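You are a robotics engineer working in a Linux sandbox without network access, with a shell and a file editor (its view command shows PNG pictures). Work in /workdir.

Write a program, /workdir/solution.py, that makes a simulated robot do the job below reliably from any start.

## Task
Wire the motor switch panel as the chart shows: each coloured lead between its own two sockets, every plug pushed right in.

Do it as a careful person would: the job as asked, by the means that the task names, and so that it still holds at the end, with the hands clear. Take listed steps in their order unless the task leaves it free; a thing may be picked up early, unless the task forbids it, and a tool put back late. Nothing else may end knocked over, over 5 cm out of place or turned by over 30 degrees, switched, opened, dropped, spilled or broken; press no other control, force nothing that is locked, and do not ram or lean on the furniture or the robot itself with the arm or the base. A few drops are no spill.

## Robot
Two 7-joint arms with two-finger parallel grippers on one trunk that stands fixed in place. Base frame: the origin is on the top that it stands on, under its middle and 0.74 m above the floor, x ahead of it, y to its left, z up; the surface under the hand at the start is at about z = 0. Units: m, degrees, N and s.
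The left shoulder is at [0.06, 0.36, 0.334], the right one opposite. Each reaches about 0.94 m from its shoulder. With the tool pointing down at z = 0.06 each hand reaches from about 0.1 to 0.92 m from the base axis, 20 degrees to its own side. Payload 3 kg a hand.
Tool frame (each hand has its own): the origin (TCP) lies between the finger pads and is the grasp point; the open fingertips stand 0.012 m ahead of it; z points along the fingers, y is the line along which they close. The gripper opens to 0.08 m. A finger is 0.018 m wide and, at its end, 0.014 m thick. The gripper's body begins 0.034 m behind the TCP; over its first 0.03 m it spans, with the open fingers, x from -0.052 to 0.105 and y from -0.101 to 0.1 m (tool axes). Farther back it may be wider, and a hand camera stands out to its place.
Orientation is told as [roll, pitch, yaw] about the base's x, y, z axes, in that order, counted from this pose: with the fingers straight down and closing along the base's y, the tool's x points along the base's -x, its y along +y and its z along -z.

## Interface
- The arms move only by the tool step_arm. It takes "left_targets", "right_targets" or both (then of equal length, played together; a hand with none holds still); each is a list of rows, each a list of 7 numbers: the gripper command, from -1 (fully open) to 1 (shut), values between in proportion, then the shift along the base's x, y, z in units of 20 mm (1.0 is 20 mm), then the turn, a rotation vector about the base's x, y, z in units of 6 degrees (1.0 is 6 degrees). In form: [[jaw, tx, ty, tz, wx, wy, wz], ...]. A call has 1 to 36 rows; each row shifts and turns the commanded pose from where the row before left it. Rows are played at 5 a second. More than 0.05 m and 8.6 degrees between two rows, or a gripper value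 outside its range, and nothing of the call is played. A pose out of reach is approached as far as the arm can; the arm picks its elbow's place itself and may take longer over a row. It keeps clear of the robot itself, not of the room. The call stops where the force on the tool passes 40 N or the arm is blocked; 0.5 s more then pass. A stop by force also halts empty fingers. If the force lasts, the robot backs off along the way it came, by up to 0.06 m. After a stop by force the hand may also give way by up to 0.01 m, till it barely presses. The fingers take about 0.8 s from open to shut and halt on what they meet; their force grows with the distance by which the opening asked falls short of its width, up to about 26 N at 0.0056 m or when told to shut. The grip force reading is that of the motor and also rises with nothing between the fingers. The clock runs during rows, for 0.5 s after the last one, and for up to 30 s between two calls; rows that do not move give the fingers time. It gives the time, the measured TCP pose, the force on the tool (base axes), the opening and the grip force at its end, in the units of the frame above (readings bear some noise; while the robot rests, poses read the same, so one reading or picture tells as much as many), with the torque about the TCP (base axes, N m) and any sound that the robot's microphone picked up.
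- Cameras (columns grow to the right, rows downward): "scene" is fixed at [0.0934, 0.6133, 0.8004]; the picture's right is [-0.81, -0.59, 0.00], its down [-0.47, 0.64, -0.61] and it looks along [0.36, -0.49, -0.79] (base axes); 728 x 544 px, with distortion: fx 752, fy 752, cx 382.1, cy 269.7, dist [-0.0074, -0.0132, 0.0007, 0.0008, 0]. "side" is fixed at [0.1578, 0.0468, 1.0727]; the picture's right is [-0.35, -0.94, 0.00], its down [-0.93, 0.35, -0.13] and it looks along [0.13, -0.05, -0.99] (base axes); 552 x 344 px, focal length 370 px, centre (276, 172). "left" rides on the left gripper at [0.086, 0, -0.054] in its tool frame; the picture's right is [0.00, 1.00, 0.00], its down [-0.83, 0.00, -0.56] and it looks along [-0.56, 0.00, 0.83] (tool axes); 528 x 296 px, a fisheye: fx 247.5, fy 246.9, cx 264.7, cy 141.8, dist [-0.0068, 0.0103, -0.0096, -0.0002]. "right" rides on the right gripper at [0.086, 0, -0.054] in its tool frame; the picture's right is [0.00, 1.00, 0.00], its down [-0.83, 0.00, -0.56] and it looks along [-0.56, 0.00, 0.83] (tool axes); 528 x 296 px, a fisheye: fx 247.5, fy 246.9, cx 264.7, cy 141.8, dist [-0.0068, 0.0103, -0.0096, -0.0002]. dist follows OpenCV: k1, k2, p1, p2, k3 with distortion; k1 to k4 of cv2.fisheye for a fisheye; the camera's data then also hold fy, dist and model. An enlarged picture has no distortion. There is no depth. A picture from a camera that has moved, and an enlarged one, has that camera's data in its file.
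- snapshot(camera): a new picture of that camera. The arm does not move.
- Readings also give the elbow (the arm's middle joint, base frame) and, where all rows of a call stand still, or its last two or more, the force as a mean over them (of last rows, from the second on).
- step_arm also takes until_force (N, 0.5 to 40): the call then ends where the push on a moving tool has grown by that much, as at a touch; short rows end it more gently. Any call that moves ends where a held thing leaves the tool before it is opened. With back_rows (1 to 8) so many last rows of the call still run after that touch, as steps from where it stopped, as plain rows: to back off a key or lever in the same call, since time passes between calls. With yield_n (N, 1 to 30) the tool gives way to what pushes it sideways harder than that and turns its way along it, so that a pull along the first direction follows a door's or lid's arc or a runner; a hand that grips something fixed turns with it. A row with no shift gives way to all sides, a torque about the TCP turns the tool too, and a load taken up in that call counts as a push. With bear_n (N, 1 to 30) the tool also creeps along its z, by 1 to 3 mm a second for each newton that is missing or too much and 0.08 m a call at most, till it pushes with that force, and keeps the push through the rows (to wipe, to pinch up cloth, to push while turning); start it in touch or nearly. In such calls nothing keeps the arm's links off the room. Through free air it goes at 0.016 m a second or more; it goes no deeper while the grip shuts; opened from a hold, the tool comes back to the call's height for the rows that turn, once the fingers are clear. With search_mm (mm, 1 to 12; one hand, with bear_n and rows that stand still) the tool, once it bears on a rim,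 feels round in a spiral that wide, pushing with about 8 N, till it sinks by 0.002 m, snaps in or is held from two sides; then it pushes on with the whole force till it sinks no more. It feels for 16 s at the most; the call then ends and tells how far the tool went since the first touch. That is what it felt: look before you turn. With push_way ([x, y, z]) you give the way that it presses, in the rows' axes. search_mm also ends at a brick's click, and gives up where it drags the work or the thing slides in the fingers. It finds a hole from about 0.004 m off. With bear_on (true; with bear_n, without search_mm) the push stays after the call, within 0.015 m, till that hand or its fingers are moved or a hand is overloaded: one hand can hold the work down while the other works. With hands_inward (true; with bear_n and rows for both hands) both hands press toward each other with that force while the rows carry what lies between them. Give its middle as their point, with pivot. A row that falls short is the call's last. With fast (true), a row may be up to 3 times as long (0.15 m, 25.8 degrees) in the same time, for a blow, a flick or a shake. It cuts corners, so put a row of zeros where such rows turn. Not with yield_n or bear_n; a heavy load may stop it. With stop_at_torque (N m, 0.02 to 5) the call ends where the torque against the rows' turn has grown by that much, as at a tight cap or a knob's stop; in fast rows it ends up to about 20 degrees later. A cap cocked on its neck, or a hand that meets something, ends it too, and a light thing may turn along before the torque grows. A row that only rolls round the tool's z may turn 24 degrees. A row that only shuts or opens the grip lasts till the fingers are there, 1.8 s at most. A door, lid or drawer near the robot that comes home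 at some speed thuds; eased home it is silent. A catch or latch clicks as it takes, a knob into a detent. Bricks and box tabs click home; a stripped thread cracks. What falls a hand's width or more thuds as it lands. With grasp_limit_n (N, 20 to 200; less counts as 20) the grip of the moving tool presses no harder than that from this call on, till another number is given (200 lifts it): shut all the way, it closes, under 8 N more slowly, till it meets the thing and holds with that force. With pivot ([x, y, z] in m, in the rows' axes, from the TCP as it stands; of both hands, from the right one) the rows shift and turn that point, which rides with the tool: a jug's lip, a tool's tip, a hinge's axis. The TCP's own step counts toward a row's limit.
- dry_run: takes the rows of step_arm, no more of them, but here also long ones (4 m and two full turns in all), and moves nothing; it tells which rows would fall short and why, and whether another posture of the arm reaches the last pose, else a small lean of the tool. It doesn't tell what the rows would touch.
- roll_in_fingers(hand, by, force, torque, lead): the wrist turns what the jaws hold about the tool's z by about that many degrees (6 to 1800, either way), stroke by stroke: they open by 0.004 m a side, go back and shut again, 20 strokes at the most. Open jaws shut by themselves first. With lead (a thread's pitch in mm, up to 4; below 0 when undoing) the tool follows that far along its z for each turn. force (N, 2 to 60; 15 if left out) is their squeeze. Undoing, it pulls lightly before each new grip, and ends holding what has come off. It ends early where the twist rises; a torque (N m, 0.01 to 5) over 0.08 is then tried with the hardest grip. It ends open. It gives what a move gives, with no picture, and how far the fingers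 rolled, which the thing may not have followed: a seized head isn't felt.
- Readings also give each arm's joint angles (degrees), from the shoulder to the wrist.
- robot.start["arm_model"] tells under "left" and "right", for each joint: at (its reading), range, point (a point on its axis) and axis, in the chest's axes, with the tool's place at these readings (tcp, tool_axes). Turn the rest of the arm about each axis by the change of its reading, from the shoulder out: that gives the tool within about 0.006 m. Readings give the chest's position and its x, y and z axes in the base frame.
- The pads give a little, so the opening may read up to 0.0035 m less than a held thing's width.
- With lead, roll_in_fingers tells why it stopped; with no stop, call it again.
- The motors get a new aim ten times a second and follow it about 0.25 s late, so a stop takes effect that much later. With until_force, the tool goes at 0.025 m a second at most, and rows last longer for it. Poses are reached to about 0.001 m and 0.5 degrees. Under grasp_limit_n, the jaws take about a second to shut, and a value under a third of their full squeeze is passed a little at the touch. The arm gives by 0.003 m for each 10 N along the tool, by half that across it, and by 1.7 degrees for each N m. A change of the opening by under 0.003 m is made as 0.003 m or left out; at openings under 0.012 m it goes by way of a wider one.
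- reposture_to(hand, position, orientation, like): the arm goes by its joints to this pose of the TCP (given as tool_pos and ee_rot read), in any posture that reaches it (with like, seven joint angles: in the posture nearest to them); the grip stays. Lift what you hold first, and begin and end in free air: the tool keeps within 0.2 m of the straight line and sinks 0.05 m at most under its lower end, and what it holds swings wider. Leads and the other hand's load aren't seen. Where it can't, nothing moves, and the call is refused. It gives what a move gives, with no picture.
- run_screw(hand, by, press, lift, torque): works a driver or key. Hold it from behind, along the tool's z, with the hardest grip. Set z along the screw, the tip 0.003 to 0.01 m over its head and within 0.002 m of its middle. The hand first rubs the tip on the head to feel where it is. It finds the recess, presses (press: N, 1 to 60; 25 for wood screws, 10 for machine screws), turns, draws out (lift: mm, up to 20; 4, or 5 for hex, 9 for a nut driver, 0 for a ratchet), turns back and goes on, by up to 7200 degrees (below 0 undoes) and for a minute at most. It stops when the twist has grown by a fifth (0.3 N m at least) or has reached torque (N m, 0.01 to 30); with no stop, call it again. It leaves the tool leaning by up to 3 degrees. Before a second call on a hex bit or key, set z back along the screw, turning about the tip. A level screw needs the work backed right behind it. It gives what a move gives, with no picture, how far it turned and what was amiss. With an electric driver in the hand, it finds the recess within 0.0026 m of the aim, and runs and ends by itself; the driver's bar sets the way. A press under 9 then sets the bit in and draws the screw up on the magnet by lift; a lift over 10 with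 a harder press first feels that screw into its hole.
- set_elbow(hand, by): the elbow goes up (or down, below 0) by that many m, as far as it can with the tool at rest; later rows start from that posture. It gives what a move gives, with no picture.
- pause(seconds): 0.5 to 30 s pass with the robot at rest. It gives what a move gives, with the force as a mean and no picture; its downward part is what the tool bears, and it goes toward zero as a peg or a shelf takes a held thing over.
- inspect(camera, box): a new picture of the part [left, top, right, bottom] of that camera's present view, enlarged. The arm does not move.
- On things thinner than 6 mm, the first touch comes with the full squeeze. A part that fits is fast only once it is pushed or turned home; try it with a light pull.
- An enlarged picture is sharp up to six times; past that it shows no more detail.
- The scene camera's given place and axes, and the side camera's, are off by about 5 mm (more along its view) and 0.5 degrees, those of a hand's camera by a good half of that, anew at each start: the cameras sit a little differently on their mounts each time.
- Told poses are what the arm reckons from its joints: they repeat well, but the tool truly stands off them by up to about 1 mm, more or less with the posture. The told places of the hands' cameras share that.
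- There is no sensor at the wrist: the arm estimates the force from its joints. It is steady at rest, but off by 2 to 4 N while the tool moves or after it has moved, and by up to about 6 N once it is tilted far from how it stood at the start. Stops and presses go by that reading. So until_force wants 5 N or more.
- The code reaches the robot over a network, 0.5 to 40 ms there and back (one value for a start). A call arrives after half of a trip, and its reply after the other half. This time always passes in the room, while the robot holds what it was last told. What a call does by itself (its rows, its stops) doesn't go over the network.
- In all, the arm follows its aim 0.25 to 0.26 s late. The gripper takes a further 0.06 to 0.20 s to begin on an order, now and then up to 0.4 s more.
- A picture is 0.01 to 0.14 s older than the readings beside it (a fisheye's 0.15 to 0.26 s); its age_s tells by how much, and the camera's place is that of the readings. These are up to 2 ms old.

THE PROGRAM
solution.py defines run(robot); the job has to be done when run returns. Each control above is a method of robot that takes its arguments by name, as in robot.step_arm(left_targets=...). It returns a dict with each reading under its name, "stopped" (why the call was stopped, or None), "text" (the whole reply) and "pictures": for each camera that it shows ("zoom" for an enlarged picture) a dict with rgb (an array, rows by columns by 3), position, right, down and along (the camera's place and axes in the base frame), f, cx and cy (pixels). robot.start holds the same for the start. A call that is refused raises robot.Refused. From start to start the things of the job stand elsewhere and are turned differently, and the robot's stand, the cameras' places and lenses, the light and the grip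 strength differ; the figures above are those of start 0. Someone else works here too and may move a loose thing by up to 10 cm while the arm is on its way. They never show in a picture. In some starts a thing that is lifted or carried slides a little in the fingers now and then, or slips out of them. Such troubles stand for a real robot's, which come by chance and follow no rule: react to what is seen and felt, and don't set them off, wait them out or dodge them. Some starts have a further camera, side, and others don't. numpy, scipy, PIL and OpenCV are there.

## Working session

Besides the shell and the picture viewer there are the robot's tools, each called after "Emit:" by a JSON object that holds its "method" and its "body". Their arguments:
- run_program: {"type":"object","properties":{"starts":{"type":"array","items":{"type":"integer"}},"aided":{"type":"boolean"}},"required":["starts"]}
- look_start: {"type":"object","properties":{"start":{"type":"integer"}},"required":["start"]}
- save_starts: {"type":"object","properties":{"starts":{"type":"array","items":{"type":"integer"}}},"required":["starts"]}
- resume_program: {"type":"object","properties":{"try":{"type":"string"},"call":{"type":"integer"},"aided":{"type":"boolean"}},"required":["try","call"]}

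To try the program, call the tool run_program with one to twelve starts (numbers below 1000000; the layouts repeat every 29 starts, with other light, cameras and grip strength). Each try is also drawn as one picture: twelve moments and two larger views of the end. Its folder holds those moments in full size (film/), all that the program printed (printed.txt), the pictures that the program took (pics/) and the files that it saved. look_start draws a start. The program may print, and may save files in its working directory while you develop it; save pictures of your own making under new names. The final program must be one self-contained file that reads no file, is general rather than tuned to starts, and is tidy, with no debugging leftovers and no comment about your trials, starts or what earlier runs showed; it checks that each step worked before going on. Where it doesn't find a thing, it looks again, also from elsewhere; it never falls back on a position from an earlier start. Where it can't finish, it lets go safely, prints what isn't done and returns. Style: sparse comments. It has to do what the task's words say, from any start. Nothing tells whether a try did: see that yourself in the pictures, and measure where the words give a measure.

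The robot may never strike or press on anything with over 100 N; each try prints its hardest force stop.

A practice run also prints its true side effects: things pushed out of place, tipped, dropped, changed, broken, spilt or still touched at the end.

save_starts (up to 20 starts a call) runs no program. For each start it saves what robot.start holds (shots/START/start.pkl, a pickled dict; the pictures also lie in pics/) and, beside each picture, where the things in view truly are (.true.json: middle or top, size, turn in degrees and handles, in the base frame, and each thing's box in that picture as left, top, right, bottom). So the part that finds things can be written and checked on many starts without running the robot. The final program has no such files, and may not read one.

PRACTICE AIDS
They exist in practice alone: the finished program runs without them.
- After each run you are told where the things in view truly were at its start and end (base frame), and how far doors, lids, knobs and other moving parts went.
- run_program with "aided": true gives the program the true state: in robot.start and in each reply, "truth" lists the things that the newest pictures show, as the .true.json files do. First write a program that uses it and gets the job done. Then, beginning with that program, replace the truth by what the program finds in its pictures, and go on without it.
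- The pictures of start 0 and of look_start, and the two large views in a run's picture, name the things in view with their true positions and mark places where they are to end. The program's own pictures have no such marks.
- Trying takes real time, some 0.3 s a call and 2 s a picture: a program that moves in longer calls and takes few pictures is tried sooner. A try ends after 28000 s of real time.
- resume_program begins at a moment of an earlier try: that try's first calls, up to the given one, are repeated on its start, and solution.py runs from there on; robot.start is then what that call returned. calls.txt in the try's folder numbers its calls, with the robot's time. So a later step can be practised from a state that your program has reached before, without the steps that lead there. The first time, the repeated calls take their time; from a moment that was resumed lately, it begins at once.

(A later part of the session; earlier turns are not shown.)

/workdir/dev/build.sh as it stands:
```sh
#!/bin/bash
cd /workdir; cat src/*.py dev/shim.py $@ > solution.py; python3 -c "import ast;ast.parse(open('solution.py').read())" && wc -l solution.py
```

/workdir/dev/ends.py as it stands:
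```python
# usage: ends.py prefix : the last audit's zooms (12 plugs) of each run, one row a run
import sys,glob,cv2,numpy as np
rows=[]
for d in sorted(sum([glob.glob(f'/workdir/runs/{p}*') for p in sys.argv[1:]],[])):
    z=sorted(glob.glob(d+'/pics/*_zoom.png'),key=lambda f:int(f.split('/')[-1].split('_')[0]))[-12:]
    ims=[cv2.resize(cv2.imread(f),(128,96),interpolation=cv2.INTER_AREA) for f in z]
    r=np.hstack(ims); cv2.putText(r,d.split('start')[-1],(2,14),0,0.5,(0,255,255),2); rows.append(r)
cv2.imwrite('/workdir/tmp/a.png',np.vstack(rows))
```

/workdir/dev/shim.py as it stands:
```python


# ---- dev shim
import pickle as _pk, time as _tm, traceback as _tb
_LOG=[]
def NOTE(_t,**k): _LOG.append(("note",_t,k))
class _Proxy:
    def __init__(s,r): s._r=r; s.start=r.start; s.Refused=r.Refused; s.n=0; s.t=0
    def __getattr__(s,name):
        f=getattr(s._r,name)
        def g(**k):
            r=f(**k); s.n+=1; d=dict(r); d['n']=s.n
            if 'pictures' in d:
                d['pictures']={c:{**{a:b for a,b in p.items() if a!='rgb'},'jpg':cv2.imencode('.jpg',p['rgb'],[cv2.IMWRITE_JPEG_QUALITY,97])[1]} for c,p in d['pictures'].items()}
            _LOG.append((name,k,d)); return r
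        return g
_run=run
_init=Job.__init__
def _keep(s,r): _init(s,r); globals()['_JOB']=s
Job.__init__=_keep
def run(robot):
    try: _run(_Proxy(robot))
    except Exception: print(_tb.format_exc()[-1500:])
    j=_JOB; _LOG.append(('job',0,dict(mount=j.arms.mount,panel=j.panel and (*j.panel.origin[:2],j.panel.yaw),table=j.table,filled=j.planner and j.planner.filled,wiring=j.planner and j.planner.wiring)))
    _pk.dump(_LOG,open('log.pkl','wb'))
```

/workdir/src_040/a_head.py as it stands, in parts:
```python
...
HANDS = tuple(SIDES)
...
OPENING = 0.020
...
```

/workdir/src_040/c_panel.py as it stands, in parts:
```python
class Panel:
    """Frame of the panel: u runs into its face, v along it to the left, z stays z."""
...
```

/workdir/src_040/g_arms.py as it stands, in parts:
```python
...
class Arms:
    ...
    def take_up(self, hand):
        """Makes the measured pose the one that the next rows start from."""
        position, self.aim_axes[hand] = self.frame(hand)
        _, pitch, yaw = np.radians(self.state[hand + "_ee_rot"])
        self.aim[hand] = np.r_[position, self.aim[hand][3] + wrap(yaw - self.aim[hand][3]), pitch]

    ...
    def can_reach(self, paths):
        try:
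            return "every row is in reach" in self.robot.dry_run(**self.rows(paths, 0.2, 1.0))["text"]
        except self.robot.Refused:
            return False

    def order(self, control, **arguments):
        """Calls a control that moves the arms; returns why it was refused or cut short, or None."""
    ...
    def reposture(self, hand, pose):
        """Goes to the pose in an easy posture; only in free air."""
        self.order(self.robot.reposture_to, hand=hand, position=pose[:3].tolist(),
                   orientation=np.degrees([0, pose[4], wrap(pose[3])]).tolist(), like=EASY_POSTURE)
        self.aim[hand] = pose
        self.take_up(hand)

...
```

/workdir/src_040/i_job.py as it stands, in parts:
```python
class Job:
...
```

```bash
cd /workdir && cat src/g_arms.py src/a_head.py && python3 dev/calls.py runs/040_start140 296 312 q | cut -c1-260
```

```text
def wrist_places(hand, poses):
    """Distances of the wrist from the arm's own shoulder and from the other shoulder's axis, and its bend."""
    yaw, pitch = poses[..., 3], poses[..., 4]
    tool = -np.stack([np.sin(pitch) * np.cos(yaw), np.sin(pitch) * np.sin(yaw), np.cos(pitch)], -1)
    own, far = (poses[..., :3] - 0.207 * tool - SHOULDER * [1, side * SIDES[hand], 1] for side in (1, -1))
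    along, across = (own * tool).sum(-1), np.linalg.norm(np.cross(own, tool), axis=-1) - 0.088
    spans = np.hypot(along, across)
    opening = np.arccos(np.clip((spans ** 2 + FOREARM ** 2 - UPPER_ARM ** 2) / (2 * spans * FOREARM), -1, 1))
    return spans, np.linalg.norm(far[..., :2], axis=-1), np.arctan2(across, along) - opening - 0.2


def strain(hand, path):
    """Zero in the middle of the arm's reach, 3 at its limits, high where only a twisted arm gets, else infinite."""
    poses = np.linspace(path[:-1], path[1:], 5)
    spans, gaps, bends = wrist_places(hand, poses)
    near, far = (0.28 - spans.min()) / 0.055, max(0.0, (spans.max() - 0.65) / 0.05, (0.245 - gaps.min()) / 0.04)
    if near > 2.2 or far > 1.25:
        return np.inf
    twist = np.maximum(0.42 - spans, 0) * (3 + 14 * np.maximum(np.abs(poses[..., 3]) - 0.5, 0))
    return 2 * max(near, far) ** 2 + 8 * (near > 1.25) + twist.max() + 4 * max(0.0, 0.25 - bends.min())


def eased(hand, pose):
    """The pose, leant just enough to be well within the arm's reach."""
    leant = pose + np.outer(np.outer(np.arange(0, 0.56, 0.05), [1, -1]), [0, 0, 0, 0, 1])
    leant = leant[np.abs(leant[:, 4]) <= max(0.36, abs(pose[4]))]
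    spans, gaps, _ = wrist_places(hand, leant)
    return leant[np.argmin(np.maximum(np.abs(spans - 0.47), 0.22) + np.maximum(0.24 - gaps, 0))]


class Arms:
    """Moves the hands through poses (x, y, z, yaw, pitch) and takes their pictures."""

    def __init__(self, robot):
        self.robot, self.state, self.sounds = robot, robot.start, set()
        self.opening = dict.fromkeys(HANDS, 0.08)
        self.mount = dict.fromkeys(HANDS, np.zeros((2, 3)))
        self.aim, self.aim_axes = dict.fromkeys(HANDS, np.zeros(5)), {}
        for hand in HANDS:
            self.take_up(hand)

    def frame(self, hand):
        roll, pitch, yaw = np.radians(self.state[hand + "_ee_rot"])
        return np.array(self.state[hand + "_tool_pos"]), attitude(yaw, pitch, roll)

    def width(self, hand):
        return self.state[hand + "_gripper_width"]

    def force(self, hand):
        return np.array(self.state[hand + "_force"])

    def lag(self, hand):
        """From where the hand is to where it is aimed."""
        return self.aim[hand][:3] - self.frame(hand)[0]

    def shifted(self, hand, shift):
        return self.aim[hand] + np.r_[shift, 0, 0]

    def take_up(self, hand):
        """Makes the measured pose the one that the next rows start from."""
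        position, self.aim_axes[hand] = self.frame(hand)
        _, pitch, yaw = np.radians(self.state[hand + "_ee_rot"])
        self.aim[hand] = np.r_[position, self.aim[hand][3] + wrap(yaw - self.aim[hand][3]), pitch]

    def rows(self, paths, step, turn, settle=0, smooth=1):
        """Rows for step_arm. smooth spreads each change of speed, also at the end of a call, over that many rows."""
        tracks = {}
        for hand, path in paths.items():
            poses, jaw = [self.aim[hand]], 1 - self.opening[hand] / 0.04
            for goal in path:
                change = goal - poses[-1]
                count = int(max(np.linalg.norm(change[:3]) / step, np.linalg.norm(change[3:]) / turn)) + 1
                poses += list(np.linspace(poses[-1], goal, count + 1)[1:])
            repeats = np.ones(len(poses), int)
            repeats[::CALL_ROWS + 1 - smooth] = repeats[-1] = smooth
            poses = np.lib.stride_tricks.sliding_window_view(np.repeat(poses, repeats, 0), smooth, 0).mean(-1)
            axes = [self.aim_axes[hand]] + [attitude(*pose[3:]) for pose in poses[1:]]
            spins = [Rotation.from_matrix(b @ a.T).as_rotvec(degrees=True) for a, b in zip(axes, axes[1:])]
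            tracks[hand] = [np.r_[jaw, shift[:3] / 0.02, spin / 6].tolist()
                            for shift, spin in zip(np.diff(poses, axis=0), spins)], [jaw] + [0.0] * 6
        length, rows = max(len(track) for track, _ in tracks.values()), {}
        for hand, (track, rest) in tracks.items():
            # A hand that goes toward the other one lets that one leave first.
            wait = (length - len(track)) * (SIDES[hand] * sum(row[2] for row in track) < 0)
            rows[hand + "_targets"] = [rest] * wait + track + [rest] * (length - len(track) - wait + settle)
        return rows

    def can_reach(self, paths):
        try:
            return "every row is in reach" in self.robot.dry_run(**self.rows(paths, 0.2, 1.0))["text"]
        except self.robot.Refused:
            return False

    def order(self, control, **arguments):
        """Calls a control that moves the arms; returns why it was refused or cut short, or None."""
        try:
            self.state = control(**arguments)
        except self.robot.Refused as refusal:
            return str(refusal)
        self.sounds.update(sound for sound in ("snap", "pop") if sound in str(self.state.get("heard")))
        return self.state["stopped"] or ("out of reach" if "out of reach" in self.state["text"] else None)

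    def play(self, paths, step=0.045, settle=0, smooth=1, **options):
        """Returns why the motion was stopped, or None."""
        rows = self.rows(paths, step, 0.11, settle, smooth)
        for start in range(0, max(map(len, rows.values())), CALL_ROWS):
            part = {key: track[start:start + CALL_ROWS] for key, track in rows.items()}
            stopped = self.order(self.robot.step_arm, **part, **options)
            if stopped:
                for hand in paths:
                    self.take_up(hand)
                return stopped
        for hand, path in paths.items():
            if len(path):
                self.aim[hand], self.aim_axes[hand] = path[-1], attitude(*path[-1][3:])
        return None

    def move(self, paths, **options):
        """A motion that is to meet nothing on its way."""
        stopped = self.play(paths, **options)
        astray = {hand: path[-1:] for hand, path in paths.items()
                  if np.linalg.norm(self.lag(hand)) > 0.004 and np.linalg.norm(self.force(hand)) < 9}
        for hand in astray:
            self.take_up(hand)
        if astray:
            stopped = self.play(astray, settle=2)
        if stopped:
            raise Trouble(f"a motion was stopped: {stopped}")
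        if max(np.linalg.norm(self.lag(hand)) for hand in paths) > 0.008:
            raise Trouble("a hand fell short")

    def is_twisted(self, hand):
        joints = self.state[hand + "_joint angles"]
        return max(abs(joints[2]), abs(joints[4])) > 45

    def reposture(self, hand, pose):
        """Goes to the pose in an easy posture; only in free air."""
        self.order(self.robot.reposture_to, hand=hand, position=pose[:3].tolist(),
                   orientation=np.degrees([0, pose[4], wrap(pose[3])]).tolist(), like=EASY_POSTURE)
        self.aim[hand] = pose
        self.take_up(hand)

    def grip(self, hand, opening):
        self.opening[hand] = opening
        self.play({hand: []}, settle=1)

    def view(self, hand, box=None):
        if box is None:
            picture = self.robot.snapshot(camera=hand)["pictures"][hand]
        else:
            picture = self.robot.inspect(camera=hand, box=box)["pictures"]["zoom"]
        return View(picture, *self.mount[hand] @ self.frame(hand)[1].T)

    def fingers(self, hand):
        return finger_solids(*self.frame(hand), self.width(hand))


"""Wires the motor switch panel: reads the chart, then plugs in one lead after another."""
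from collections import Counter, namedtuple
from itertools import combinations, product

import cv2
import numpy as np
from scipy import ndimage
from scipy.spatial.transform import Rotation

SIDES = {"left": 1, "right": -1}
HANDS = tuple(SIDES)
COLOURS = ("red", "blue", "white", "yellow", "black", "green")
UP = np.array([0.0, 0.0, 1.0])

# Sockets from left to right, measured along the panel from its middle.
SOCKETS = np.array([261, 223, 159, 121, 57, 19, -45, -83, -121, -159, -223, -261]) / 1000
SOCKET_Z, RING = 0.050, 0.0075
PANEL_HALF = 0.315
PANEL_DEPTH = 0.11

# A plug along its axis, from its middle: pin tip, barrel front and rear.
TIP, FRONT, REAR = 0.026, 0.010, -0.018
BARREL = 0.006
LEG_GAP = 0.066

OPENING = 0.020
GRIP_AT, GRIP_Z = -0.009, 0.0132
CARRY_Z = 0.335
SHOULDER = np.array([0.06, 0.36, 0.334])
UPPER_ARM, FOREARM = 0.327, 0.393
CALL_ROWS = 36
STIFFNESS = 2100
EASY_POSTURE = [0, -20, 0, 145, 0, 75, 0]
STANDOFF = 0.010
HELD_BOX = [200, 206, 328, 286]


class Trouble(Exception):
    """A step did not work out; the job goes on from a fresh look."""


def first(pair):
    return pair[0]


def other(hand):
    return HANDS[1 - HANDS.index(hand)]


def unit(angle):
    return np.array([np.cos(angle), np.sin(angle), 0.0])


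def wrap(angle):
    return (angle + np.pi) % (2 * np.pi) - np.pi


def attitude(yaw=0.0, pitch=0.0, roll=0.0):
    """Tool axes as columns. A pitch below zero points the fingers forward."""
    return Rotation.from_euler("xyz", [roll, pitch, yaw]).as_matrix() @ np.diag([-1.0, 1.0, -1.0])


def lattice(*axes):
    return np.stack(np.meshgrid(*axes, indexing="ij"), -1)


def search(score, centre, span, steps, rounds=3):
    """Coarse-to-fine grid search for the best score; returns the parameters and that score."""
    centre, span, steps = np.array(centre, float), np.array(span, float), np.array(steps)
    for _ in range(rounds):
        grid = lattice(*[np.linspace(c - s, c + s, n) for c, s, n in zip(centre, span, steps)])
        grid = grid.reshape(-1, len(centre))
        values = np.concatenate([score(grid[i:i + 2000]) for i in range(0, len(grid), 2000)])
        centre = grid[values.argmax()]
        span = 2 * span / np.maximum(steps - 1, 1)
        steps = np.minimum(steps, 7)
    return centre, values.max()


class View:
    """A picture with its camera."""

    def __init__(self, picture, shift=0.0, turn=(0.0, 0.0, 0.0)):
        self.rgb = picture["rgb"].astype(np.float32)
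        self.origin = np.array(picture["position"], float) + shift
        self.axes = Rotation.from_rotvec(turn).apply([picture["right"], picture["down"], picture["along"]])
        self.focal = np.array([picture["f"], picture.get("fy", picture["f"])], float)
        self.centre = np.array([picture["cx"], picture["cy"]], float)
        self.fisheye = picture["dist"] if picture.get("model") == "fisheye" else None

    def project(self, points):
        q = ((points - self.origin) @ self.axes.T).astype(np.float32)
        if self.fisheye is None:
            scale = 1 / np.maximum(q[..., 2], 1e-4)
        else:
            radius = np.hypot(q[..., 0], q[..., 1]) + 1e-9
            angle = np.minimum(np.arctan2(radius, q[..., 2]), 1.3)
            scale = angle * (1 + angle ** 2 * np.polyval(self.fisheye[::-1], angle ** 2)) / radius
        return q[..., :2] * scale[..., None] * self.focal + self.centre

    def sample(self, image, points, outside=0.0):
        """Values of an image of this view at points in space."""
        uv = self.project(points).astype(np.float32)
        flat = uv.reshape(-1, 2)
        padded = np.resize(flat, (len(flat) // 1000 + 1, 1000, 2))
        values = cv2.remap(image, padded, None, cv2.INTER_LINEAR, borderValue=(outside,) * 4)
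        return values.reshape(-1, *image.shape[2:])[:len(flat)].reshape(*uv.shape[:-1], *image.shape[2:])

Traceback (most recent call last):
  File "/workdir/dev/calls.py", line 3, in <module>
    G=Log(sys.argv[1]); a,b=int(sys.argv[2]),int(sys.argv[3]); full=len(sys.argv)>4
  File "<string>", line 19, in __init__
FileNotFoundError: [Errno 2] No such file or directory: '/workdir/runs/runs/040_start140/log.pkl'
```

```bash
cd /workdir && cat src/h_plan.py && python3 dev/ends.py 040
```

```text
# kind tells what is gripped: a loose "plug", the "cable", or a plug that is "seated" in the socket source.
# The rest of the lead lies to that side of it. The fingers come down run_in behind it and slide along it.
Hold = namedtuple("Hold", "kind pose side source run_in", defaults=(0, None, 0.0))
# A place in the panel's frame for what is gripped: before a socket, or on the table if socket is None.
Goal = namedtuple("Goal", "cost u v socket")
Move = namedtuple("Move", "hand colour hold goals grasp goal socket")

# The hand's pitch, how far it grips behind the usual place, and the cost of doing so.
STANCES = ((0.0, 0.0, 0.0), (-0.13, 0.0, 0.4), (-0.25, 0.0, 0.8), (-0.25, 0.003, 1.8), (-0.32, 0.003, 3.0),
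           (-0.3, 0.009, 2.0), (-0.42, 0.009, 3.0), (0.2, 0.0, 1.5), (0.38, 0.0, 2.5), (0.55, 0.0, 4.0))

# How a hanging lead is laid down: the hand's places (u, v toward the lead's side, z) from the goal's foot.
LAY_DOWN = ((0.05, 0.025, 0.23), (0.0, 0.0, 0.17), (-0.033, -0.007, 0.115), (-0.058, 0.0, 0.06))


def grasp_pose(plug, pitch, back=0.0):
    rise = GRIP_Z - BARREL + 0.007 * abs(pitch)
    return np.r_[plug[:3] + (GRIP_AT - back + rise * np.tan(pitch)) * unit(plug[3]) + rise * UP, plug[3], pitch]


def opening_for(skew):
    return OPENING - 2 * BARREL + (2 * BARREL + 0.018 * abs(np.sin(skew))) / np.cos(skew)


def approach_path(move):
    """Down to where the hand's camera looks closely at what is to be gripped."""
    x, y, _ = move.grasp[:3] - 0.01 * unit(move.grasp[3])
    return [eased(move.hand, np.array([x, y, z, move.grasp[3], max(move.grasp[4], 0)])) for z in (0.185, 0.105)]


def landing(hold, grasp):
    return grasp - np.r_[hold.run_in * unit(hold.pose[3]), 0, 0]


def likeness(move, miss):
    """Cost of repeating parts of a move that went wrong."""
    same_hand = move.hand == miss.hand
    cost = 1.5 * (same_hand and move.socket is not None and move.socket == miss.socket)
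    if np.linalg.norm(move.hold.pose[:3] - miss.hold.pose[:3]) < 0.01:
        cost += 1.5 + same_hand * (1 + (move.grasp[4] == miss.grasp[4])) + 3 * (move.hold.run_in == miss.hold.run_in)
    return cost


def aside(hand):
    return np.array([0.32, SIDES[hand] * 0.64, CARRY_Z, 0.0, 0.0])


class Planner:
    """Decides which lead to take next, by what, with which hand, and where to."""

    def __init__(self, panel, wiring):
        self.panel, self.wiring = panel, wiring
        self.order = sorted(COLOURS, key=lambda c: (not self.is_long(c), np.abs(self.span(c)).max()))
        self.filled = {}
        self.tries = Counter()
        self.misses = []
        # A cable keeps a kink behind the plug that it hung from, and lies down best if that one is taken again.
        self.hung_by = {}

    def free_sockets(self, colour):
        return [socket for socket in self.wiring[colour] if socket not in self.filled]

    def span(self, colour):
        return SOCKETS[self.wiring[colour]][::-1]

    def is_long(self, colour):
        return np.ptp(self.span(colour)) > 0.2

    def lane_cost(self, colour, v):
        """How much a plug laid down at v would come to lie on other leads that are wired by then."""
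        earlier = {socket: c for c in self.order[:self.order.index(colour)] for socket in self.wiring[c]}
        gaps = [1.0]
        for socket, wired in {**earlier, **self.filled}.items():
            low, high = (SOCKETS[socket],) * 2 if self.is_long(wired) else self.span(wired)
            gaps += [max(low - v, v - high)] * (wired != colour)
        return np.clip((0.06 - min(gaps)) / 0.035, 0, 1)

    def blockers(self, survey, colour):
        """Loose leads where this one is to be laid, or on top of it."""
        low, high = self.span(colour)
        zone = survey.zone((-0.17, 0), (low - 0.035, high + 0.035))
        if not self.is_long(colour):
            lanes = [v + side * LEG_GAP for v in (low, high) for side in (-1, 1)]
            lane = min(lanes, key=lambda v: self.lane_cost(colour, v) + 0.2 * (not low < v < high))
            zone |= survey.zone((-0.2, 0), (min(low, lane) - 0.025, max(high, lane) + 0.025))
        loose = [c for c in COLOURS if c != colour and len(self.free_sockets(c)) == 2 and self.tries[c, "park"] < 4]
        return [c for c in loose if (survey.loose_lead(c) & zone).sum() > 12 or survey.cover(c, colour) > 1.0]

    def agenda(self, survey):
        """Leads that could be taken now, the best first, and whether each only has to be put out of the way."""
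        todo = [c for c in self.order if self.free_sockets(c)]
        ready = [c for c in todo if len(self.free_sockets(c)) == 1]
        for i, colour in enumerate(todo):
            low, high = self.span(colour)
            waits = any(self.is_long(c) or (self.span(c)[0] < high and self.span(c)[1] > low) for c in todo[:i])
            if colour not in ready and not waits and not self.blockers(survey, colour):
                ready.append(colour)
        blockers = self.blockers(survey, todo[0])
        order = sorted(blockers, key=lambda b: sum(survey.cover(c, b) for c in blockers if c != b))
        return [(c, False) for c in ready] + [(c, True) for c in order] + [(c, False) for c in todo if c not in ready]

    def hand_is_clear(self, pose):
        """Whether the gripper's body stays off the table, the panel and the plugs in it."""
        u, v, z = self.panel.local(pose[:3] + HAND_BODY @ attitude(*pose[3:]).T).T
        height = np.where((u > -0.003) & (u < PANEL_DEPTH) & (np.abs(v) < 0.3), 0.085, 0.016)
        height[(u > 0.025) & (u < PANEL_DEPTH) & (v > 0.015) & (v < 0.18)] = 0.099
        height[(u > 0.025) & (u < PANEL_DEPTH) & (v > -0.3) & (v < -0.19)] = 0.132
        for socket in self.filled:
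            height[(u > -0.031) & (u < -0.003) & (np.abs(v - SOCKETS[socket]) < 0.01)] = 0.057
        return bool((z > height).all())

    def fingers_are_clear(self, pose, opening):
        """Whether the fingertips come down past the panel's board and the stiff ends of the leads in it."""
        beside = opening / 2 + np.arange(-0.002, 0.018, 0.003)
        tips = lattice([-0.01, 0, 0.01], np.r_[beside, -beside], [0.012]).reshape(-1, 3)
        u, v, z = self.panel.local(pose[:3] + tips @ attitude(*pose[3:]).T).T
        board = (u > -0.014) & (np.abs(v) < PANEL_HALF + 0.003) & (z < 0.016)
        leads = (u > -0.055) & (np.abs(v[:, None] - SOCKETS[list(self.filled)]) < 0.003).any(1)
        return not ((board | leads) & (u < PANEL_DEPTH)).any()

    def crowding(self, survey, colour, kind, pose):
        """Cost of the other things that lie where the fingers are to come down."""
        spots = lattice(GRIP_AT + np.linspace(-0.011, 0.011, 12), np.arange(-0.025, 0.026, 0.002)).reshape(-1, 2)
        points = pose[:3] + spots @ [unit(pose[3]), unit(pose[3] + np.pi / 2)]
        beside = np.abs(spots[:, 1]) > (0.012 if kind == "plug" else 0.008)
        ink = [survey.at(survey.ink[c] * survey.lead(c), points) * (c != colour or beside) for c in COLOURS]
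        return np.max(ink, 0).sum() / 4

    def clear_grasp(self, hold, pitch, back):
        """A grasp with room for the hand, or None. Near the panel the hand stays squarer to it than the plug."""
        skew = wrap(hold.pose[3] - self.panel.yaw)
        for slack in np.sign(skew) * np.arange(0, min(abs(skew) + 0.25, 0.85), 0.1):
            grasp = grasp_pose(hold.pose, pitch, back) - [0, 0, 0, slack, 0]
            if all(self.fingers_are_clear(pose, opening_for(slack)) and self.hand_is_clear(pose)
                   for pose in (grasp, landing(hold, grasp))):
                return grasp
        return None

    def carry_legs(self, move, grasp):
        """Lift, transfer and way down to the goal. A loose lead is lifted clear, touches down with its
        far plug and is drawn backwards, so that this plug comes to lie flat beside the held one."""
        def at(u, v, z):
            return eased(move.hand, self.panel.pose(u, v, z, grasp[4]))

        def above(z):
            back = np.clip(u0 + 0.05, 0, 0.03) * (abs(v0) < PANEL_HALF + 0.1) * min(z / 0.1, 1)
            return eased(move.hand, np.r_[grasp[:2] - back * self.panel.inward[:2], max(z, grasp[2]), grasp[3:]])

        (u0, v0, _), (u1, v1, _) = self.panel.local(np.array([grasp[:3], move.goal[:3]]))
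        last = [move.goal + [0, 0, 0.02 * (move.socket is None), 0, 0]]
        if self.is_long(move.colour) or (move.hold.kind == "plug" and len(self.free_sockets(move.colour)) == 1):
            us = np.linspace(min(u0, -0.065), min(u1, -0.065), 4)
            return [], [], [above(0.05)] + [at(u, v, 0.085) for u, v in zip(us, np.linspace(v0, v1, 4))] + last
        lay_down = [(u1 + u, v1 + v * move.hold.side, z) for u, v, z in LAY_DOWN]
        land, lane, _ = lay_down[0]
        lift = [above(0.06), above(0.13), above(0.2), at(max(u0, -0.07), v0, CARRY_Z)]
        transfer = [at(-0.03, v0, CARRY_Z)] * int(u0 > -0.03) + [at(-0.03, lane, CARRY_Z), at(land, lane, CARRY_Z)]
        return lift, transfer, [at(*place) for place in lay_down] + last

    def route(self, move):
        """The poses up to the grasp, and those after it."""
        return ([*approach_path(move), landing(move.hold, move.grasp), move.grasp],
                [*sum(self.carry_legs(move, move.grasp), []), move.goal])

    def seated_hold(self, socket, depth=TIP - FRONT):
        return Hold("seated", self.panel.pose(depth - TIP, SOCKETS[socket], SOCKET_Z), source=socket)

    def plug_holds(self, survey, colour, plug):
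        """Straight down on a plug, or, where it is hemmed in, down behind it or before it."""
        def crowding(run_in):
            return self.crowding(survey, colour, "plug", plug - np.r_[run_in * unit(plug[3]), 0, 0])

        run_ins = [min(lengths, key=lambda length: crowding(length) + 30 * abs(length))
                   for lengths in ((0.02, 0.035, 0.05), (-0.012, -0.024, -0.036))]
        return [(crowding(0), Hold("plug", plug))] + [
            (3 + 0.3 * crowding(0) + crowding(run_in), Hold("plug", plug, run_in=run_in)) for run_in in run_ins]

    def holds(self, survey, colour):
        """Places to take a lead by, each with its cost."""
        free = self.free_sockets(colour)
        found = [hold for plug in survey.plugs(colour)[:len(free)] for hold in self.plug_holds(survey, colour, plug)]
        if len(free) == 2 or self.is_long(colour):
            spots = [(9 + 2 * self.tries[colour, "cable"] + self.crowding(survey, colour, "cable", pose),
                      Hold("cable", pose)) for pose in survey.cable_spots(colour)]
            found += sorted(spots, key=first)[:4]
        else:
            found += [(14, self.seated_hold(socket)) for socket in self.wiring[colour] if socket in self.filled]
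        lead = self.panel.place(survey.grid[survey.loose_lead(colour)])
        for cost, hold in found:
            across = np.clip((lead - hold.pose[:3]) @ unit(hold.pose[3] + np.pi / 2), -0.04, 0.04).sum()
            side = 1 if across > 0 else -1
            if hold.kind == "seated":
                side = self.hung_by.get(colour, 1) * (-1) ** self.tries[colour, "seated"]
            cost += 2 * (len(free) == 2 and side == -self.hung_by.get(colour, 0))
            yield cost, hold._replace(pose=np.r_[hold.pose[:3], wrap(hold.pose[3]), 0], side=side)

    def wiring_cost(self, colour, side, hand):
        """Cost of plugging a lead in with that hand if it lay handy, and the hand's pitch for that."""
        hold = Hold("plug", self.panel.pose(0.06, SIDES[hand] * 0.45, BARREL), side)
        ways = self.ways(colour, hold, self.socket_goals(colour, hold), [hand])
        return min(((cost, move.grasp[4]) for cost, move in ways), default=(np.inf, 0.0))

    def fetching_cost(self, hand, u, v, pitch=0.0):
        low, high = (self.panel.pose(u - 0.02, v, z, pitch) for z in (GRIP_Z, 0.2))
        return strain(hand, [low, eased(hand, high)]) if self.hand_is_clear(low) else np.inf

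    def parking_goals(self, survey, colour, side):
        """Free places beside the panel for a whole lead, from where it can be wired later."""
        free = np.maximum(survey.bare, ndimage.binary_dilation(survey.loose_lead(colour), iterations=3))
        wiring = [(hand, s != side, *self.wiring_cost(colour, s, hand)) for hand, s in product(HANDS, (-1, 1))]
        goals, efforts = [], []
        for u, v, sign in product((-0.1, -0.04, 0.02, 0.08), np.arange(0.38, 0.66, 0.03), (-1, 1)):
            vs = (sign * v - side * 0.045, sign * v + side * 0.1)
            if 0.36 < np.abs(vs).min() and np.abs(vs).max() < survey.VS[-1]:
                litter = 1 - free[survey.zone((u - 0.18, u + 0.04), vs)].mean()
                efforts.append({hand: self.fetching_cost(hand, u, sign * v) for hand in HANDS})
                later = min(cost + 2 * far + self.fetching_cost(hand, u, sign * v + far * side * LEG_GAP, pitch)
                            for hand, far, cost, pitch in wiring)
                goals.append(Goal(300 * litter + 2 * abs(u + 0.04) + min(later, 18), u, sign * v, None))
        best = {goals[i] for hand, sign in product(HANDS, (-1, 1))
                for i in np.argsort([g.cost + e[hand] + 99 * (sign * g.v < 0) for g, e in zip(goals, efforts)])[:2]
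                if goals[i].cost + efforts[i][hand] < 30}
        return sorted(best)

    def resting_goals(self, survey, colour, hold):
        """Places on the table. The long lead, and a lead with one plug in, are only drawn back from the panel."""
        u0, v0, _ = self.panel.local(hold.pose[:3])
        seated = [SOCKETS[socket] for socket in self.wiring[colour] if socket in self.filled]
        if self.is_long(colour):
            return [Goal(0, min(u0 - 0.04, -0.13) if u0 > -0.17 else -0.11, v0, None)]
        if hold.kind == "seated" or not seated:
            if (colour, hold.side) not in survey.parking:
                survey.parking[colour, hold.side] = self.parking_goals(survey, colour, hold.side)
            return [Goal(cost + abs(v - v0), u - 0.05 * (hold.kind == "cable"), v, None)
                    for cost, u, v, _ in survey.parking[colour, hold.side]]
        goals = [Goal(self.crowding(survey, colour, "plug", self.panel.pose(u, v, BARREL)) / 2
                      + 15 * abs(v - v0) + 2 * self.lane_cost(colour, v), u, v, None)
                 for u, v in product((-0.072, -0.09), seated[0] + np.array([-0.07, -0.05, 0.05, 0.07]))]
        return sorted(goals, key=lambda goal: goal.cost)[:3]

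    def socket_goals(self, colour, hold):
        v0 = self.panel.local(hold.pose[:3])[1]
        sockets = [s for s in self.wiring[colour] if s not in self.filled or s == hold.source]
        goals = []
        for socket in sockets:
            crossed = hold.side * (SOCKETS[sockets].mean() - SOCKETS[socket]) < 0
            if len(sockets) == 1:
                cost = 0
            elif self.is_long(colour):
                cost = 20 * crossed + 25 * abs(SOCKETS[socket] - v0) * (abs(SOCKETS[socket] - v0) < 0.2)
            else:
                cost = 1.5 * crossed + 30 * self.lane_cost(colour, SOCKETS[socket] + hold.side * LEG_GAP)
            cost += 3 * (self.tries[socket, "seated"] - min(self.tries[s, "seated"] for s in sockets))
            cost += 5 * self.tries[colour, "seated"] * (hold.kind == "seated")
            goals.append(Goal(cost, -TIP - STANDOFF, SOCKETS[socket], socket))
        return goals

    def ways(self, colour, hold, goals, hands=HANDS):
        """Moves from this hold to one of the goals that leave room for the hand, each with its cost."""
        for pitch, back, extra in STANCES:
            grasp = self.clear_grasp(hold, pitch, back)
            if grasp is None:
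                continue
            skew = abs(grasp[3] - hold.pose[3])
            extra += 5 * skew + 12 * max(0.0, skew - 0.5)
            extra += not self.hand_is_clear(grasp + np.r_[0.004 * self.panel.inward, 0, 0])
            grasp[3] = wrap(grasp[3])
            for cost, u, v, socket in goals:
                if socket is None:
                    goal = end = grasp_pose(self.panel.pose(u, v, BARREL + 0.001), pitch, back)
                else:
                    goal = grasp_pose(self.panel.pose(u, v, SOCKET_Z - 0.008 + 0.022 * pitch), pitch, back)
                    end = grasp_pose(self.panel.pose(0.005 - FRONT, v, SOCKET_Z), pitch, back)
                if (socket is not None and back > 0.005) or not self.hand_is_clear(end):
                    continue
                for hand, turns in product(hands, {0, -int(np.sign(grasp[3])) * int(abs(grasp[3]) > 1.5)}):
                    move = Move(hand, colour, hold, goals, grasp + [0, 0, 0, 2 * np.pi * turns, 0], goal, socket)
                    effort = strain(hand, sum(self.route(move), []) + [end]) + abs(turns)
                    effort += max(0.0, -SIDES[hand] * grasp[1], -SIDES[hand] * goal[1])
                    yield cost + extra + effort + sum(likeness(move, miss) for miss in self.misses), move

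    def moves(self, survey, colour, park):
        """Ways to get on with this lead, each with its cost."""
        for base, hold in self.holds(survey, colour):
            goals = [] if park or hold.kind == "cable" else self.socket_goals(colour, hold)
            detour = 0 if park else 5 + 4 * self.tries[colour, "park"]
            goals += [goal._replace(cost=goal.cost + detour) for goal in self.resting_goals(survey, colour, hold)]
            yield from ((base + cost, move) for cost, move in self.ways(colour, hold, goals))
```

```bash
cd /workdir && python3 dev/ends.py 040; ls runs/040_start140; sed -n 296,312p runs/040_start140/calls.txt | cut -c1-300
```

```text
calls.txt
film
film.png
pics
printed.txt
solution.py
296 451.1 s step_arm
297 456.2 s step_arm
298 456.2 s inspect
299 457.4 s step_arm
300 457.4 s inspect
301 459.0 s step_arm
302 459.7 s step_arm
303 461.2 s step_arm
304 462.8 s step_arm
305 463.7 s step_arm
306 465.2 s step_arm
307 466.2 s step_arm
308 469.4 s step_arm
309 470.1 s step_arm
310 470.9 s step_arm
311 471.6 s step_arm
312 472.3 s step_arm
```

View /workdir/tmp/a.png

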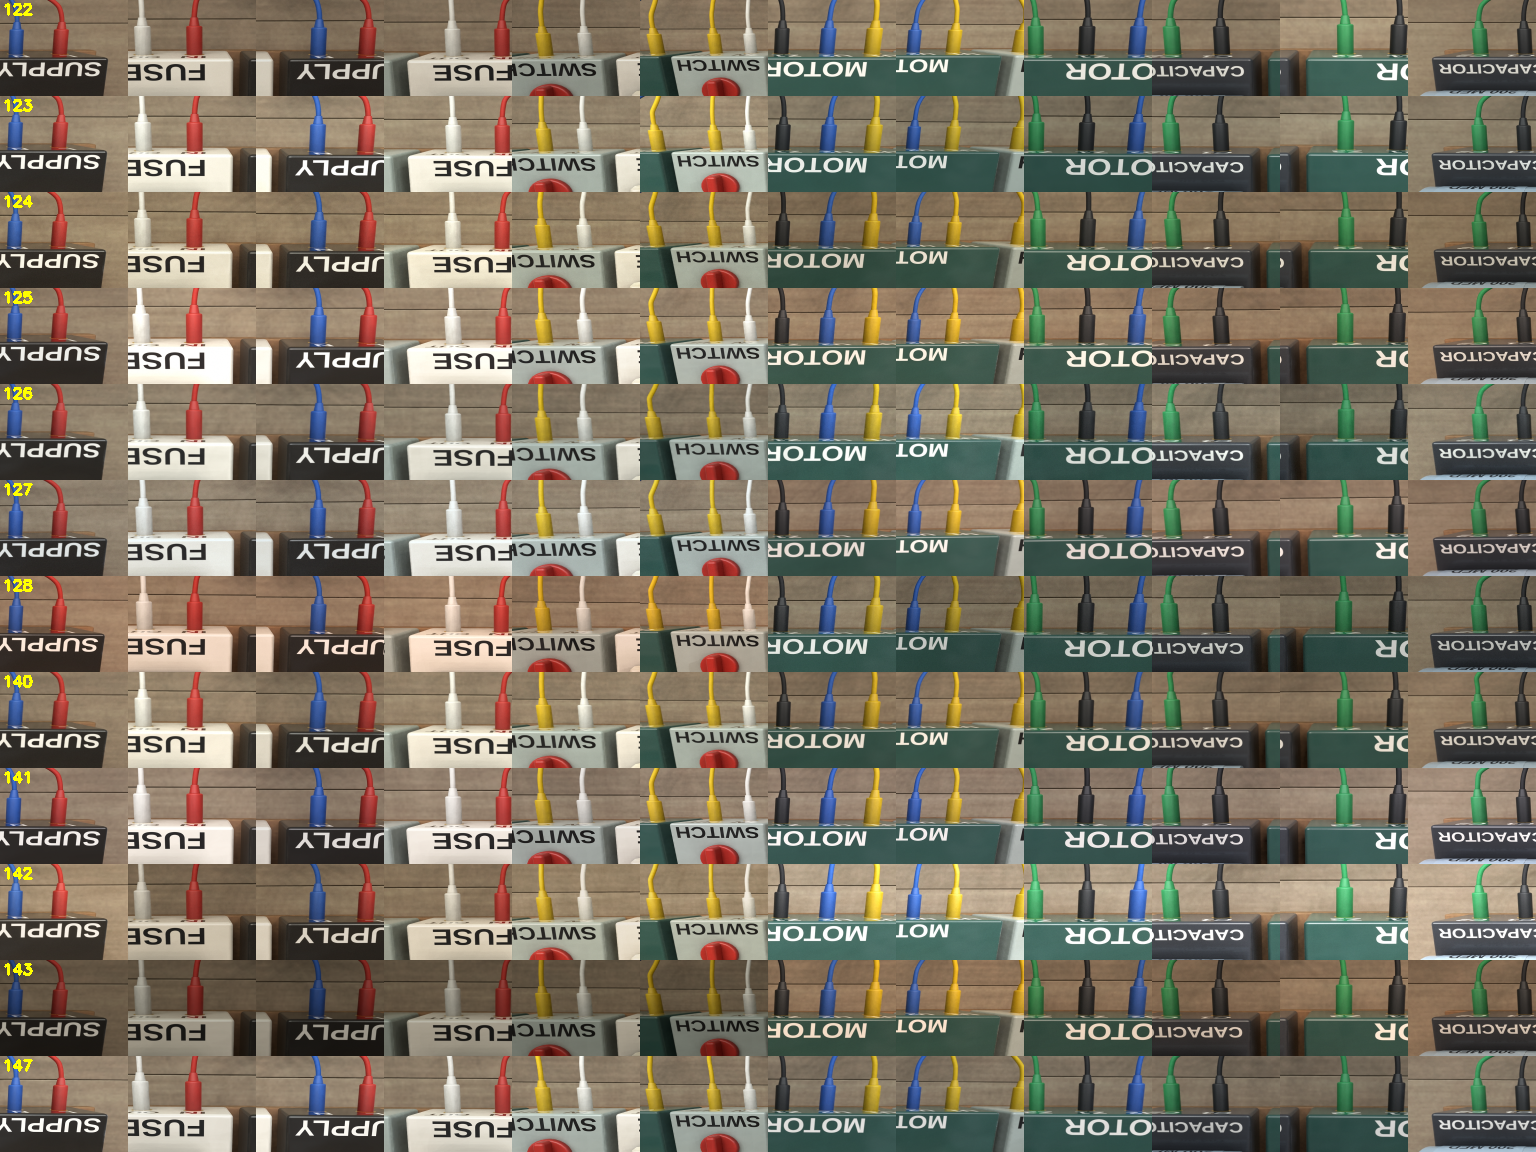

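```bash
cd /workdir && cat > dev/h_stuck2.py <<'EOF'

def _show(name,k,r):
    h='right'
    rows=k.get(h+'_targets'); tot=np.round(np.sum(rows,0)[1:]*[20,20,20,6,6,6]) if rows else k
    t=r['text']; extra=[l for l in t.splitlines() if 'reach' in l or 'short' in l]
    print(name,rows and len(rows),tot,'->',r.get(h+'_tool_pos'),r.get(h+'_ee_rot'),r.get(h+'_joint angles'),r.get('right_elbow'),'|',r.get('stopped'),' '.join(extra)[:330])
class _Loud:
    def __init__(s,r): s._r=r; s.start=r.start; s.Refused=r.Refused
    def __getattr__(s,name):
        f=getattr(s._r,name)
        def g(**k):
            try: r=f(**k)
            except s.Refused as e: print(name,'refused',str(e)[:300]); raise
            _show(name,k,r); return r
        return g
def run(robot):
    s=robot.start; print(s['right_tool_pos'],s['right_ee_rot'],s['right_joint angles'],s['right_gripper_width'],s['left_tool_pos'],s['right_elbow'])
    job=Job(_Loud(robot)); job.panel=Panel(0.43,-0.141,0); job.arms.opening=dict.fromkeys(HANDS,OPENING)
    arms=job.arms; a=arms.aim['right']
    for d in ([0,0,.1,0,0],[.05,0,.1,0,0],[.1,0,.1,0,0],[.05,0,.05,0,0],[0,.1,.1,0,0],[0,-.1,.1,0,0],[0,0,.1,-.5,0],[0,0,.1,.5,0],[0,0,.1,0,-.3],[0,0,.1,0,.3],[0,0,0,-.5,0],[0,0,0,.5,0],[0,0,0,0,-.3],[0,0,0,0,.3]):
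        print(d, end=' '); arms.can_reach({'right':[a+np.array(d)]})
    arms.order(arms.robot.set_elbow,hand='right',by=0.1)
    arms.take_up('right'); a=arms.aim['right']
    for d in ([0,0,.1,0,0],[.05,0,.1,0,0]):
        print(d, end=' '); arms.can_reach({'right':[a+np.array(d)]})
    arms.reposture('right', np.array([0.36, -0.3, 0.35, 0.0, 0.0]))
EOF
bash dev/build.sh dev/h_stuck2.py
```

```text
1471 solution.py
```

Emit:
{"method": "resume_program", "body": {"try": "runs/040_start140", "call": 308}}

```text
start 140: the program ran to its end; ended at 474 s after 18 calls; force stops 0; side effects: none; picture: runs/042_start140/film.png
truly, at the start (base frame, m): yellow link lead middle [0.215, 0.132, 0.003]; yellow plug middle [0.3, 0.121, 0.006], turned -113.0 degrees; yellow plug middle [0.282, 0.079, 0.006], turned -113.0 degrees; green link lead middle [0.303, 0.062, 0.003]; green plug middle [0.382, 0.102, 0.006], turned -99.0 degrees; green plug middle [0.375, 0.057, 0.006], turned -99.0 degrees; blue link lead middle [0.24, -0.139, 0.003]; blue plug middle [0.351, -0.041, 0.006], turned -95.0 degrees; blue plug middle [0.332, -0.255, 0.006], turned -95.0 degrees; red link lead middle [0.293, -0.303, 0.003]; red plug middle [0.378, -0.299, 0.006], turned -103.0 degrees; red plug middle [0.368, -0.343, 0.006], turned -103.0 degrees; black link lead middle [0.228, -0.432, 0.003]; black plug middle [0.313, -0.418, 0.006], turned -96.0 degrees; black plug middle [0.308, -0.464, 0.006], turned -96.0 degrees; white link lead middle [0.342, 0.222, 0.003]
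truly, at the end (base frame, m): yellow link lead middle [0.34, -0.154, 0.034]; yellow plug middle [0.42, -0.122, 0.05], turned -90.0 degrees; yellow plug middle [0.42, -0.186, 0.05], turned -90.0 degrees; green link lead middle [0.352, -0.345, 0.042]; green plug middle [0.42, -0.402, 0.05], turned -91.0 degrees; green plug middle [0.42, -0.3, 0.05], turned -90.0 degrees; blue link lead middle [0.341, -0.071, 0.029]; blue plug middle [0.42, 0.082, 0.05], turned -90.0 degrees; blue plug middle [0.42, -0.224, 0.05], turned -90.0 degrees; red link lead middle [0.353, 0.067, 0.038]; red plug middle [0.42, 0.018, 0.05], turned -91.0 degrees; red plug middle [0.42, 0.12, 0.05], turned -90.0 degrees; black link lead middle [0.343, -0.312, 0.033]; black plug middle [0.42, -0.262, 0.05], turned -90.0 degrees; black plug middle [0.42, -0.364, 0.05], turned -90.0 degrees; white link lead middle [0.34, -0.053, 0.035]
er); short by 0.099 m and 28.0 degrees; another posture of the arm reaches the last pose)
[0, 0, 0.1, 0.5, 0] dry_run 1 [  0.   0. 100.  -0.   0.  29.] -> None None None None | None right hand would fall short: row 1 (row 1: joint 6, 7 at its end (1 is at the shoulder); short by 0.077 m and 21.0 degrees; another posture of the arm reaches the last pose)
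[0, 0, 0.1, 0, -0.3] dry_run 1 [  0.   0. 100.   0. -17.   0.] -> None None None None | None every row is in reach
[0, 0, 0.1, 0, 0.3] dry_run 1 [  0.   0. 100.   0.  17.   0.] -> None None None None | None right hand would fall short: row 1 (row 1: joint 6, 7 at its end (1 is at the shoulder); short by 0.099 m and 18.0 degrees; another posture of the arm reaches the last pose)
[0, 0, 0, -0.5, 0] dry_run 1 [  0.   0.   0.   0.   0. -29.] -> None None None None | None right hand would fall short: row 1 (row 1: joint 6, 7 at its end (1 is at the shoulder); short by 0.001 m and 27.0 degrees; another posture of the arm reaches the last pose)
[0, 0, 0, 0.5, 0] dry_run 1 [ 0.  0.  0. -0.  0. 29.] -> None None None None | None every row is in reach
[0, 0, 0, 0, -0.3] dry_run 1 [  0.   0.   0.   0. -17.   0.] -> None None None None | None every row is in reach
[0, 0, 0, 0, 0.3] dry_run 1 [ 0.  0.  0.  0. 17.  0.] -> None None None None | None right hand would fall short: row 1 (row 1: joint 6, 7 at its end (1 is at the shoulder); short by 0.001 m and 17.0 degrees; another posture of the arm reaches the last pose)
set_elbow None {'hand': 'right', 'by': 0.1} -> [0.4021, -0.2997, 0.1164] [0.0, -10.3, -0.1] [77.2, 30.3, -80.8, 150.0, -111.3, -32.1, 118.4] [0.177, -0.212, 0.6002] | None right hand out of reach, approached as far as the arm can: row 1
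[0, 0, 0.1, 0, 0] dry_run 1 [  0.   0. 100.   0.   0.   0.] -> None None None None | None right hand would fall short: row 1 (row 1: joint 6, 7 at its end (1 is at the shoulder); short by 0.096 m and 0.0 degrees; another posture of the arm reaches the last pose)
[0.05, 0, 0.1, 0, 0] dry_run 1 [ 50.   0. 100.   0.   0.   0.] -> None None None None | None right hand would fall short: row 1 (row 1: joint 6, 7 at its end (1 is at the shoulder); short by 0.108 m and 0.0 degrees; another posture of the arm reaches the last pose)
reposture_to None {'hand': 'right', 'position': [0.36, -0.3, 0.35], 'orientation': [0.0, 0.0, 0.0], 'like': [0, -20, 0, 145, 0, 75, 0]} -> [0.3597, -0.2998, 0.3499] [0.0, 0.0, -0.2] [4.7, -46.5, 5.8, 156.4, 4.5, 70.0, 7.4] [-0.113, -0.366, 0.611] | None
```

```bash
cd /workdir && cp tmp/final_040.py solution.py; cut -c1-260 runs/042_start140/printed.txt | head -20; ls runs/042_start140/film; tail -5 runs/042_start140/calls.txt
```

```text
[0.4023, -0.2995, 0.1165] [0.0, -10.3, 0.0] [77.2, 30.3, -80.9, 150.0, -111.3, -32.2, 118.5] 0.0198 [0.3387, 0.5569, 0.3146] [0.1769, -0.211, 0.6]
[0, 0, 0.1, 0, 0] dry_run 1 [  0.   0. 100.   0.   0.   0.] -> None None None None | None right hand would fall short: row 1 (row 1: joint 6, 7 at its end (1 is at the shoulder); short by 0.096 m and 0.0 degrees; another posture of the arm reaches the last pos
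[0.05, 0, 0.1, 0, 0] dry_run 1 [ 50.   0. 100.   0.   0.   0.] -> None None None None | None right hand would fall short: row 1 (row 1: joint 6, 7 at its end (1 is at the shoulder); short by 0.108 m and 0.0 degrees; another posture of the arm reaches the last 
[0.1, 0, 0.1, 0, 0] dry_run 1 [100.   0. 100.   0.   0.   0.] -> None None None None | None right hand would fall short: row 1 (row 1: joint 6, 7 at its end (1 is at the shoulder); short by 0.138 m and 0.0 degrees; another posture of the arm reaches the last p
[0.05, 0, 0.05, 0, 0] dry_run 1 [50.  0. 50.  0.  0.  0.] -> None None None None | None right hand would fall short: row 1 (row 1: joint 6, 7 at its end (1 is at the shoulder); short by 0.067 m and 0.0 degrees; another posture of the arm reaches the last pose)
[0, 0.1, 0.1, 0, 0] dry_run 1 [  0. 100. 100.   0.   0.   0.] -> None None None None | None right hand would fall short: row 1 (row 1: joint 6, 7 at its end (1 is at the shoulder); short by 0.138 m and 0.0 degrees; another posture of the arm reaches the last p
[0, -0.1, 0.1, 0, 0] dry_run 1 [   0. -100.  100.    0.    0.    0.] -> None None None None | None right hand would fall short: row 1 (row 1: joint 6, 7 at its end (1 is at the shoulder); short by 0.119 m and 1.0 degrees; another posture of the arm reaches the
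[0, 0, 0.1, -0.5, 0] dry_run 1 [  0.   0. 100.   0.   0. -29.] -> None None None None | None right hand would fall short: row 1 (row 1: joint 6, 7 at its end (1 is at the shoulder); short by 0.099 m and 28.0 degrees; another posture of the arm reaches the last
[0, 0, 0.1, 0.5, 0] dry_run 1 [  0.   0. 100.  -0.   0.  29.] -> None None None None | None right hand would fall short: row 1 (row 1: joint 6, 7 at its end (1 is at the shoulder); short by 0.077 m and 21.0 degrees; another posture of the arm reaches the last 
[0, 0, 0.1, 0, -0.3] dry_run 1 [  0.   0. 100.   0. -17.   0.] -> None None None None | None every row is in reach
[0, 0, 0.1, 0, 0.3] dry_run 1 [  0.   0. 100.   0.  17.   0.] -> None None None None | None right hand would fall short: row 1 (row 1: joint 6, 7 at its end (1 is at the shoulder); short by 0.099 m and 18.0 degrees; another posture of the arm reaches the last 
[0, 0, 0, -0.5, 0] dry_run 1 [  0.   0.   0.   0.   0. -29.] -> None None None None | None right hand would fall short: row 1 (row 1: joint 6, 7 at its end (1 is at the shoulder); short by 0.001 m and 27.0 degrees; another posture of the arm reaches the last p
[0, 0, 0, 0.5, 0] dry_run 1 [ 0.  0.  0. -0.  0. 29.] -> None None None None | None every row is in reach
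[0, 0, 0, 0, -0.3] dry_run 1 [  0.   0.   0.   0. -17.   0.] -> None None None None | None every row is in reach
[0, 0, 0, 0, 0.3] dry_run 1 [ 0.  0.  0.  0. 17.  0.] -> None None None None | None right hand would fall short: row 1 (row 1: joint 6, 7 at its end (1 is at the shoulder); short by 0.001 m and 17.0 degrees; another posture of the arm reaches the last pose)
set_elbow None {'hand': 'right', 'by': 0.1} -> [0.4021, -0.2997, 0.1164] [0.0, -10.3, -0.1] [77.2, 30.3, -80.8, 150.0, -111.3, -32.1, 118.4] [0.177, -0.212, 0.6002] | None right hand out of reach, approached as far as the arm can: row 1
[0, 0, 0.1, 0, 0] dry_run 1 [  0.   0. 100.   0.   0.   0.] -> None None None None | None right hand would fall short: row 1 (row 1: joint 6, 7 at its end (1 is at the shoulder); short by 0.096 m and 0.0 degrees; another posture of the arm reaches the last pos
[0.05, 0, 0.1, 0, 0] dry_run 1 [ 50.   0. 100.   0.   0.   0.] -> None None None None | None right hand would fall short: row 1 (row 1: joint 6, 7 at its end (1 is at the shoulder); short by 0.108 m and 0.0 degrees; another posture of the arm reaches the last 
reposture_to None {'hand': 'right', 'position': [0.36, -0.3, 0.35], 'orientation': [0.0, 0.0, 0.0], 'like': [0, -20, 0, 145, 0, 75, 0]} -> [0.3597, -0.2998, 0.3499] [0.0, 0.0, -0.2] [4.7, -46.5, 5.8, 156.4, 4.5, 70.0, 7.4] [-0.113, -0.366, 0.611] | None 
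00_465s.png
01_465s.png
02_465s.png
03_465s.png
04_465s.png
05_465s.png
06_474s.png
07_474s.png
08_474s.png
09_474s.png
10_474s.png
11_474s.png
322 469.6 s dry_run
323 470.5 s set_elbow
324 470.5 s dry_run
325 470.5 s dry_run
326 473.9 s reposture_to
```

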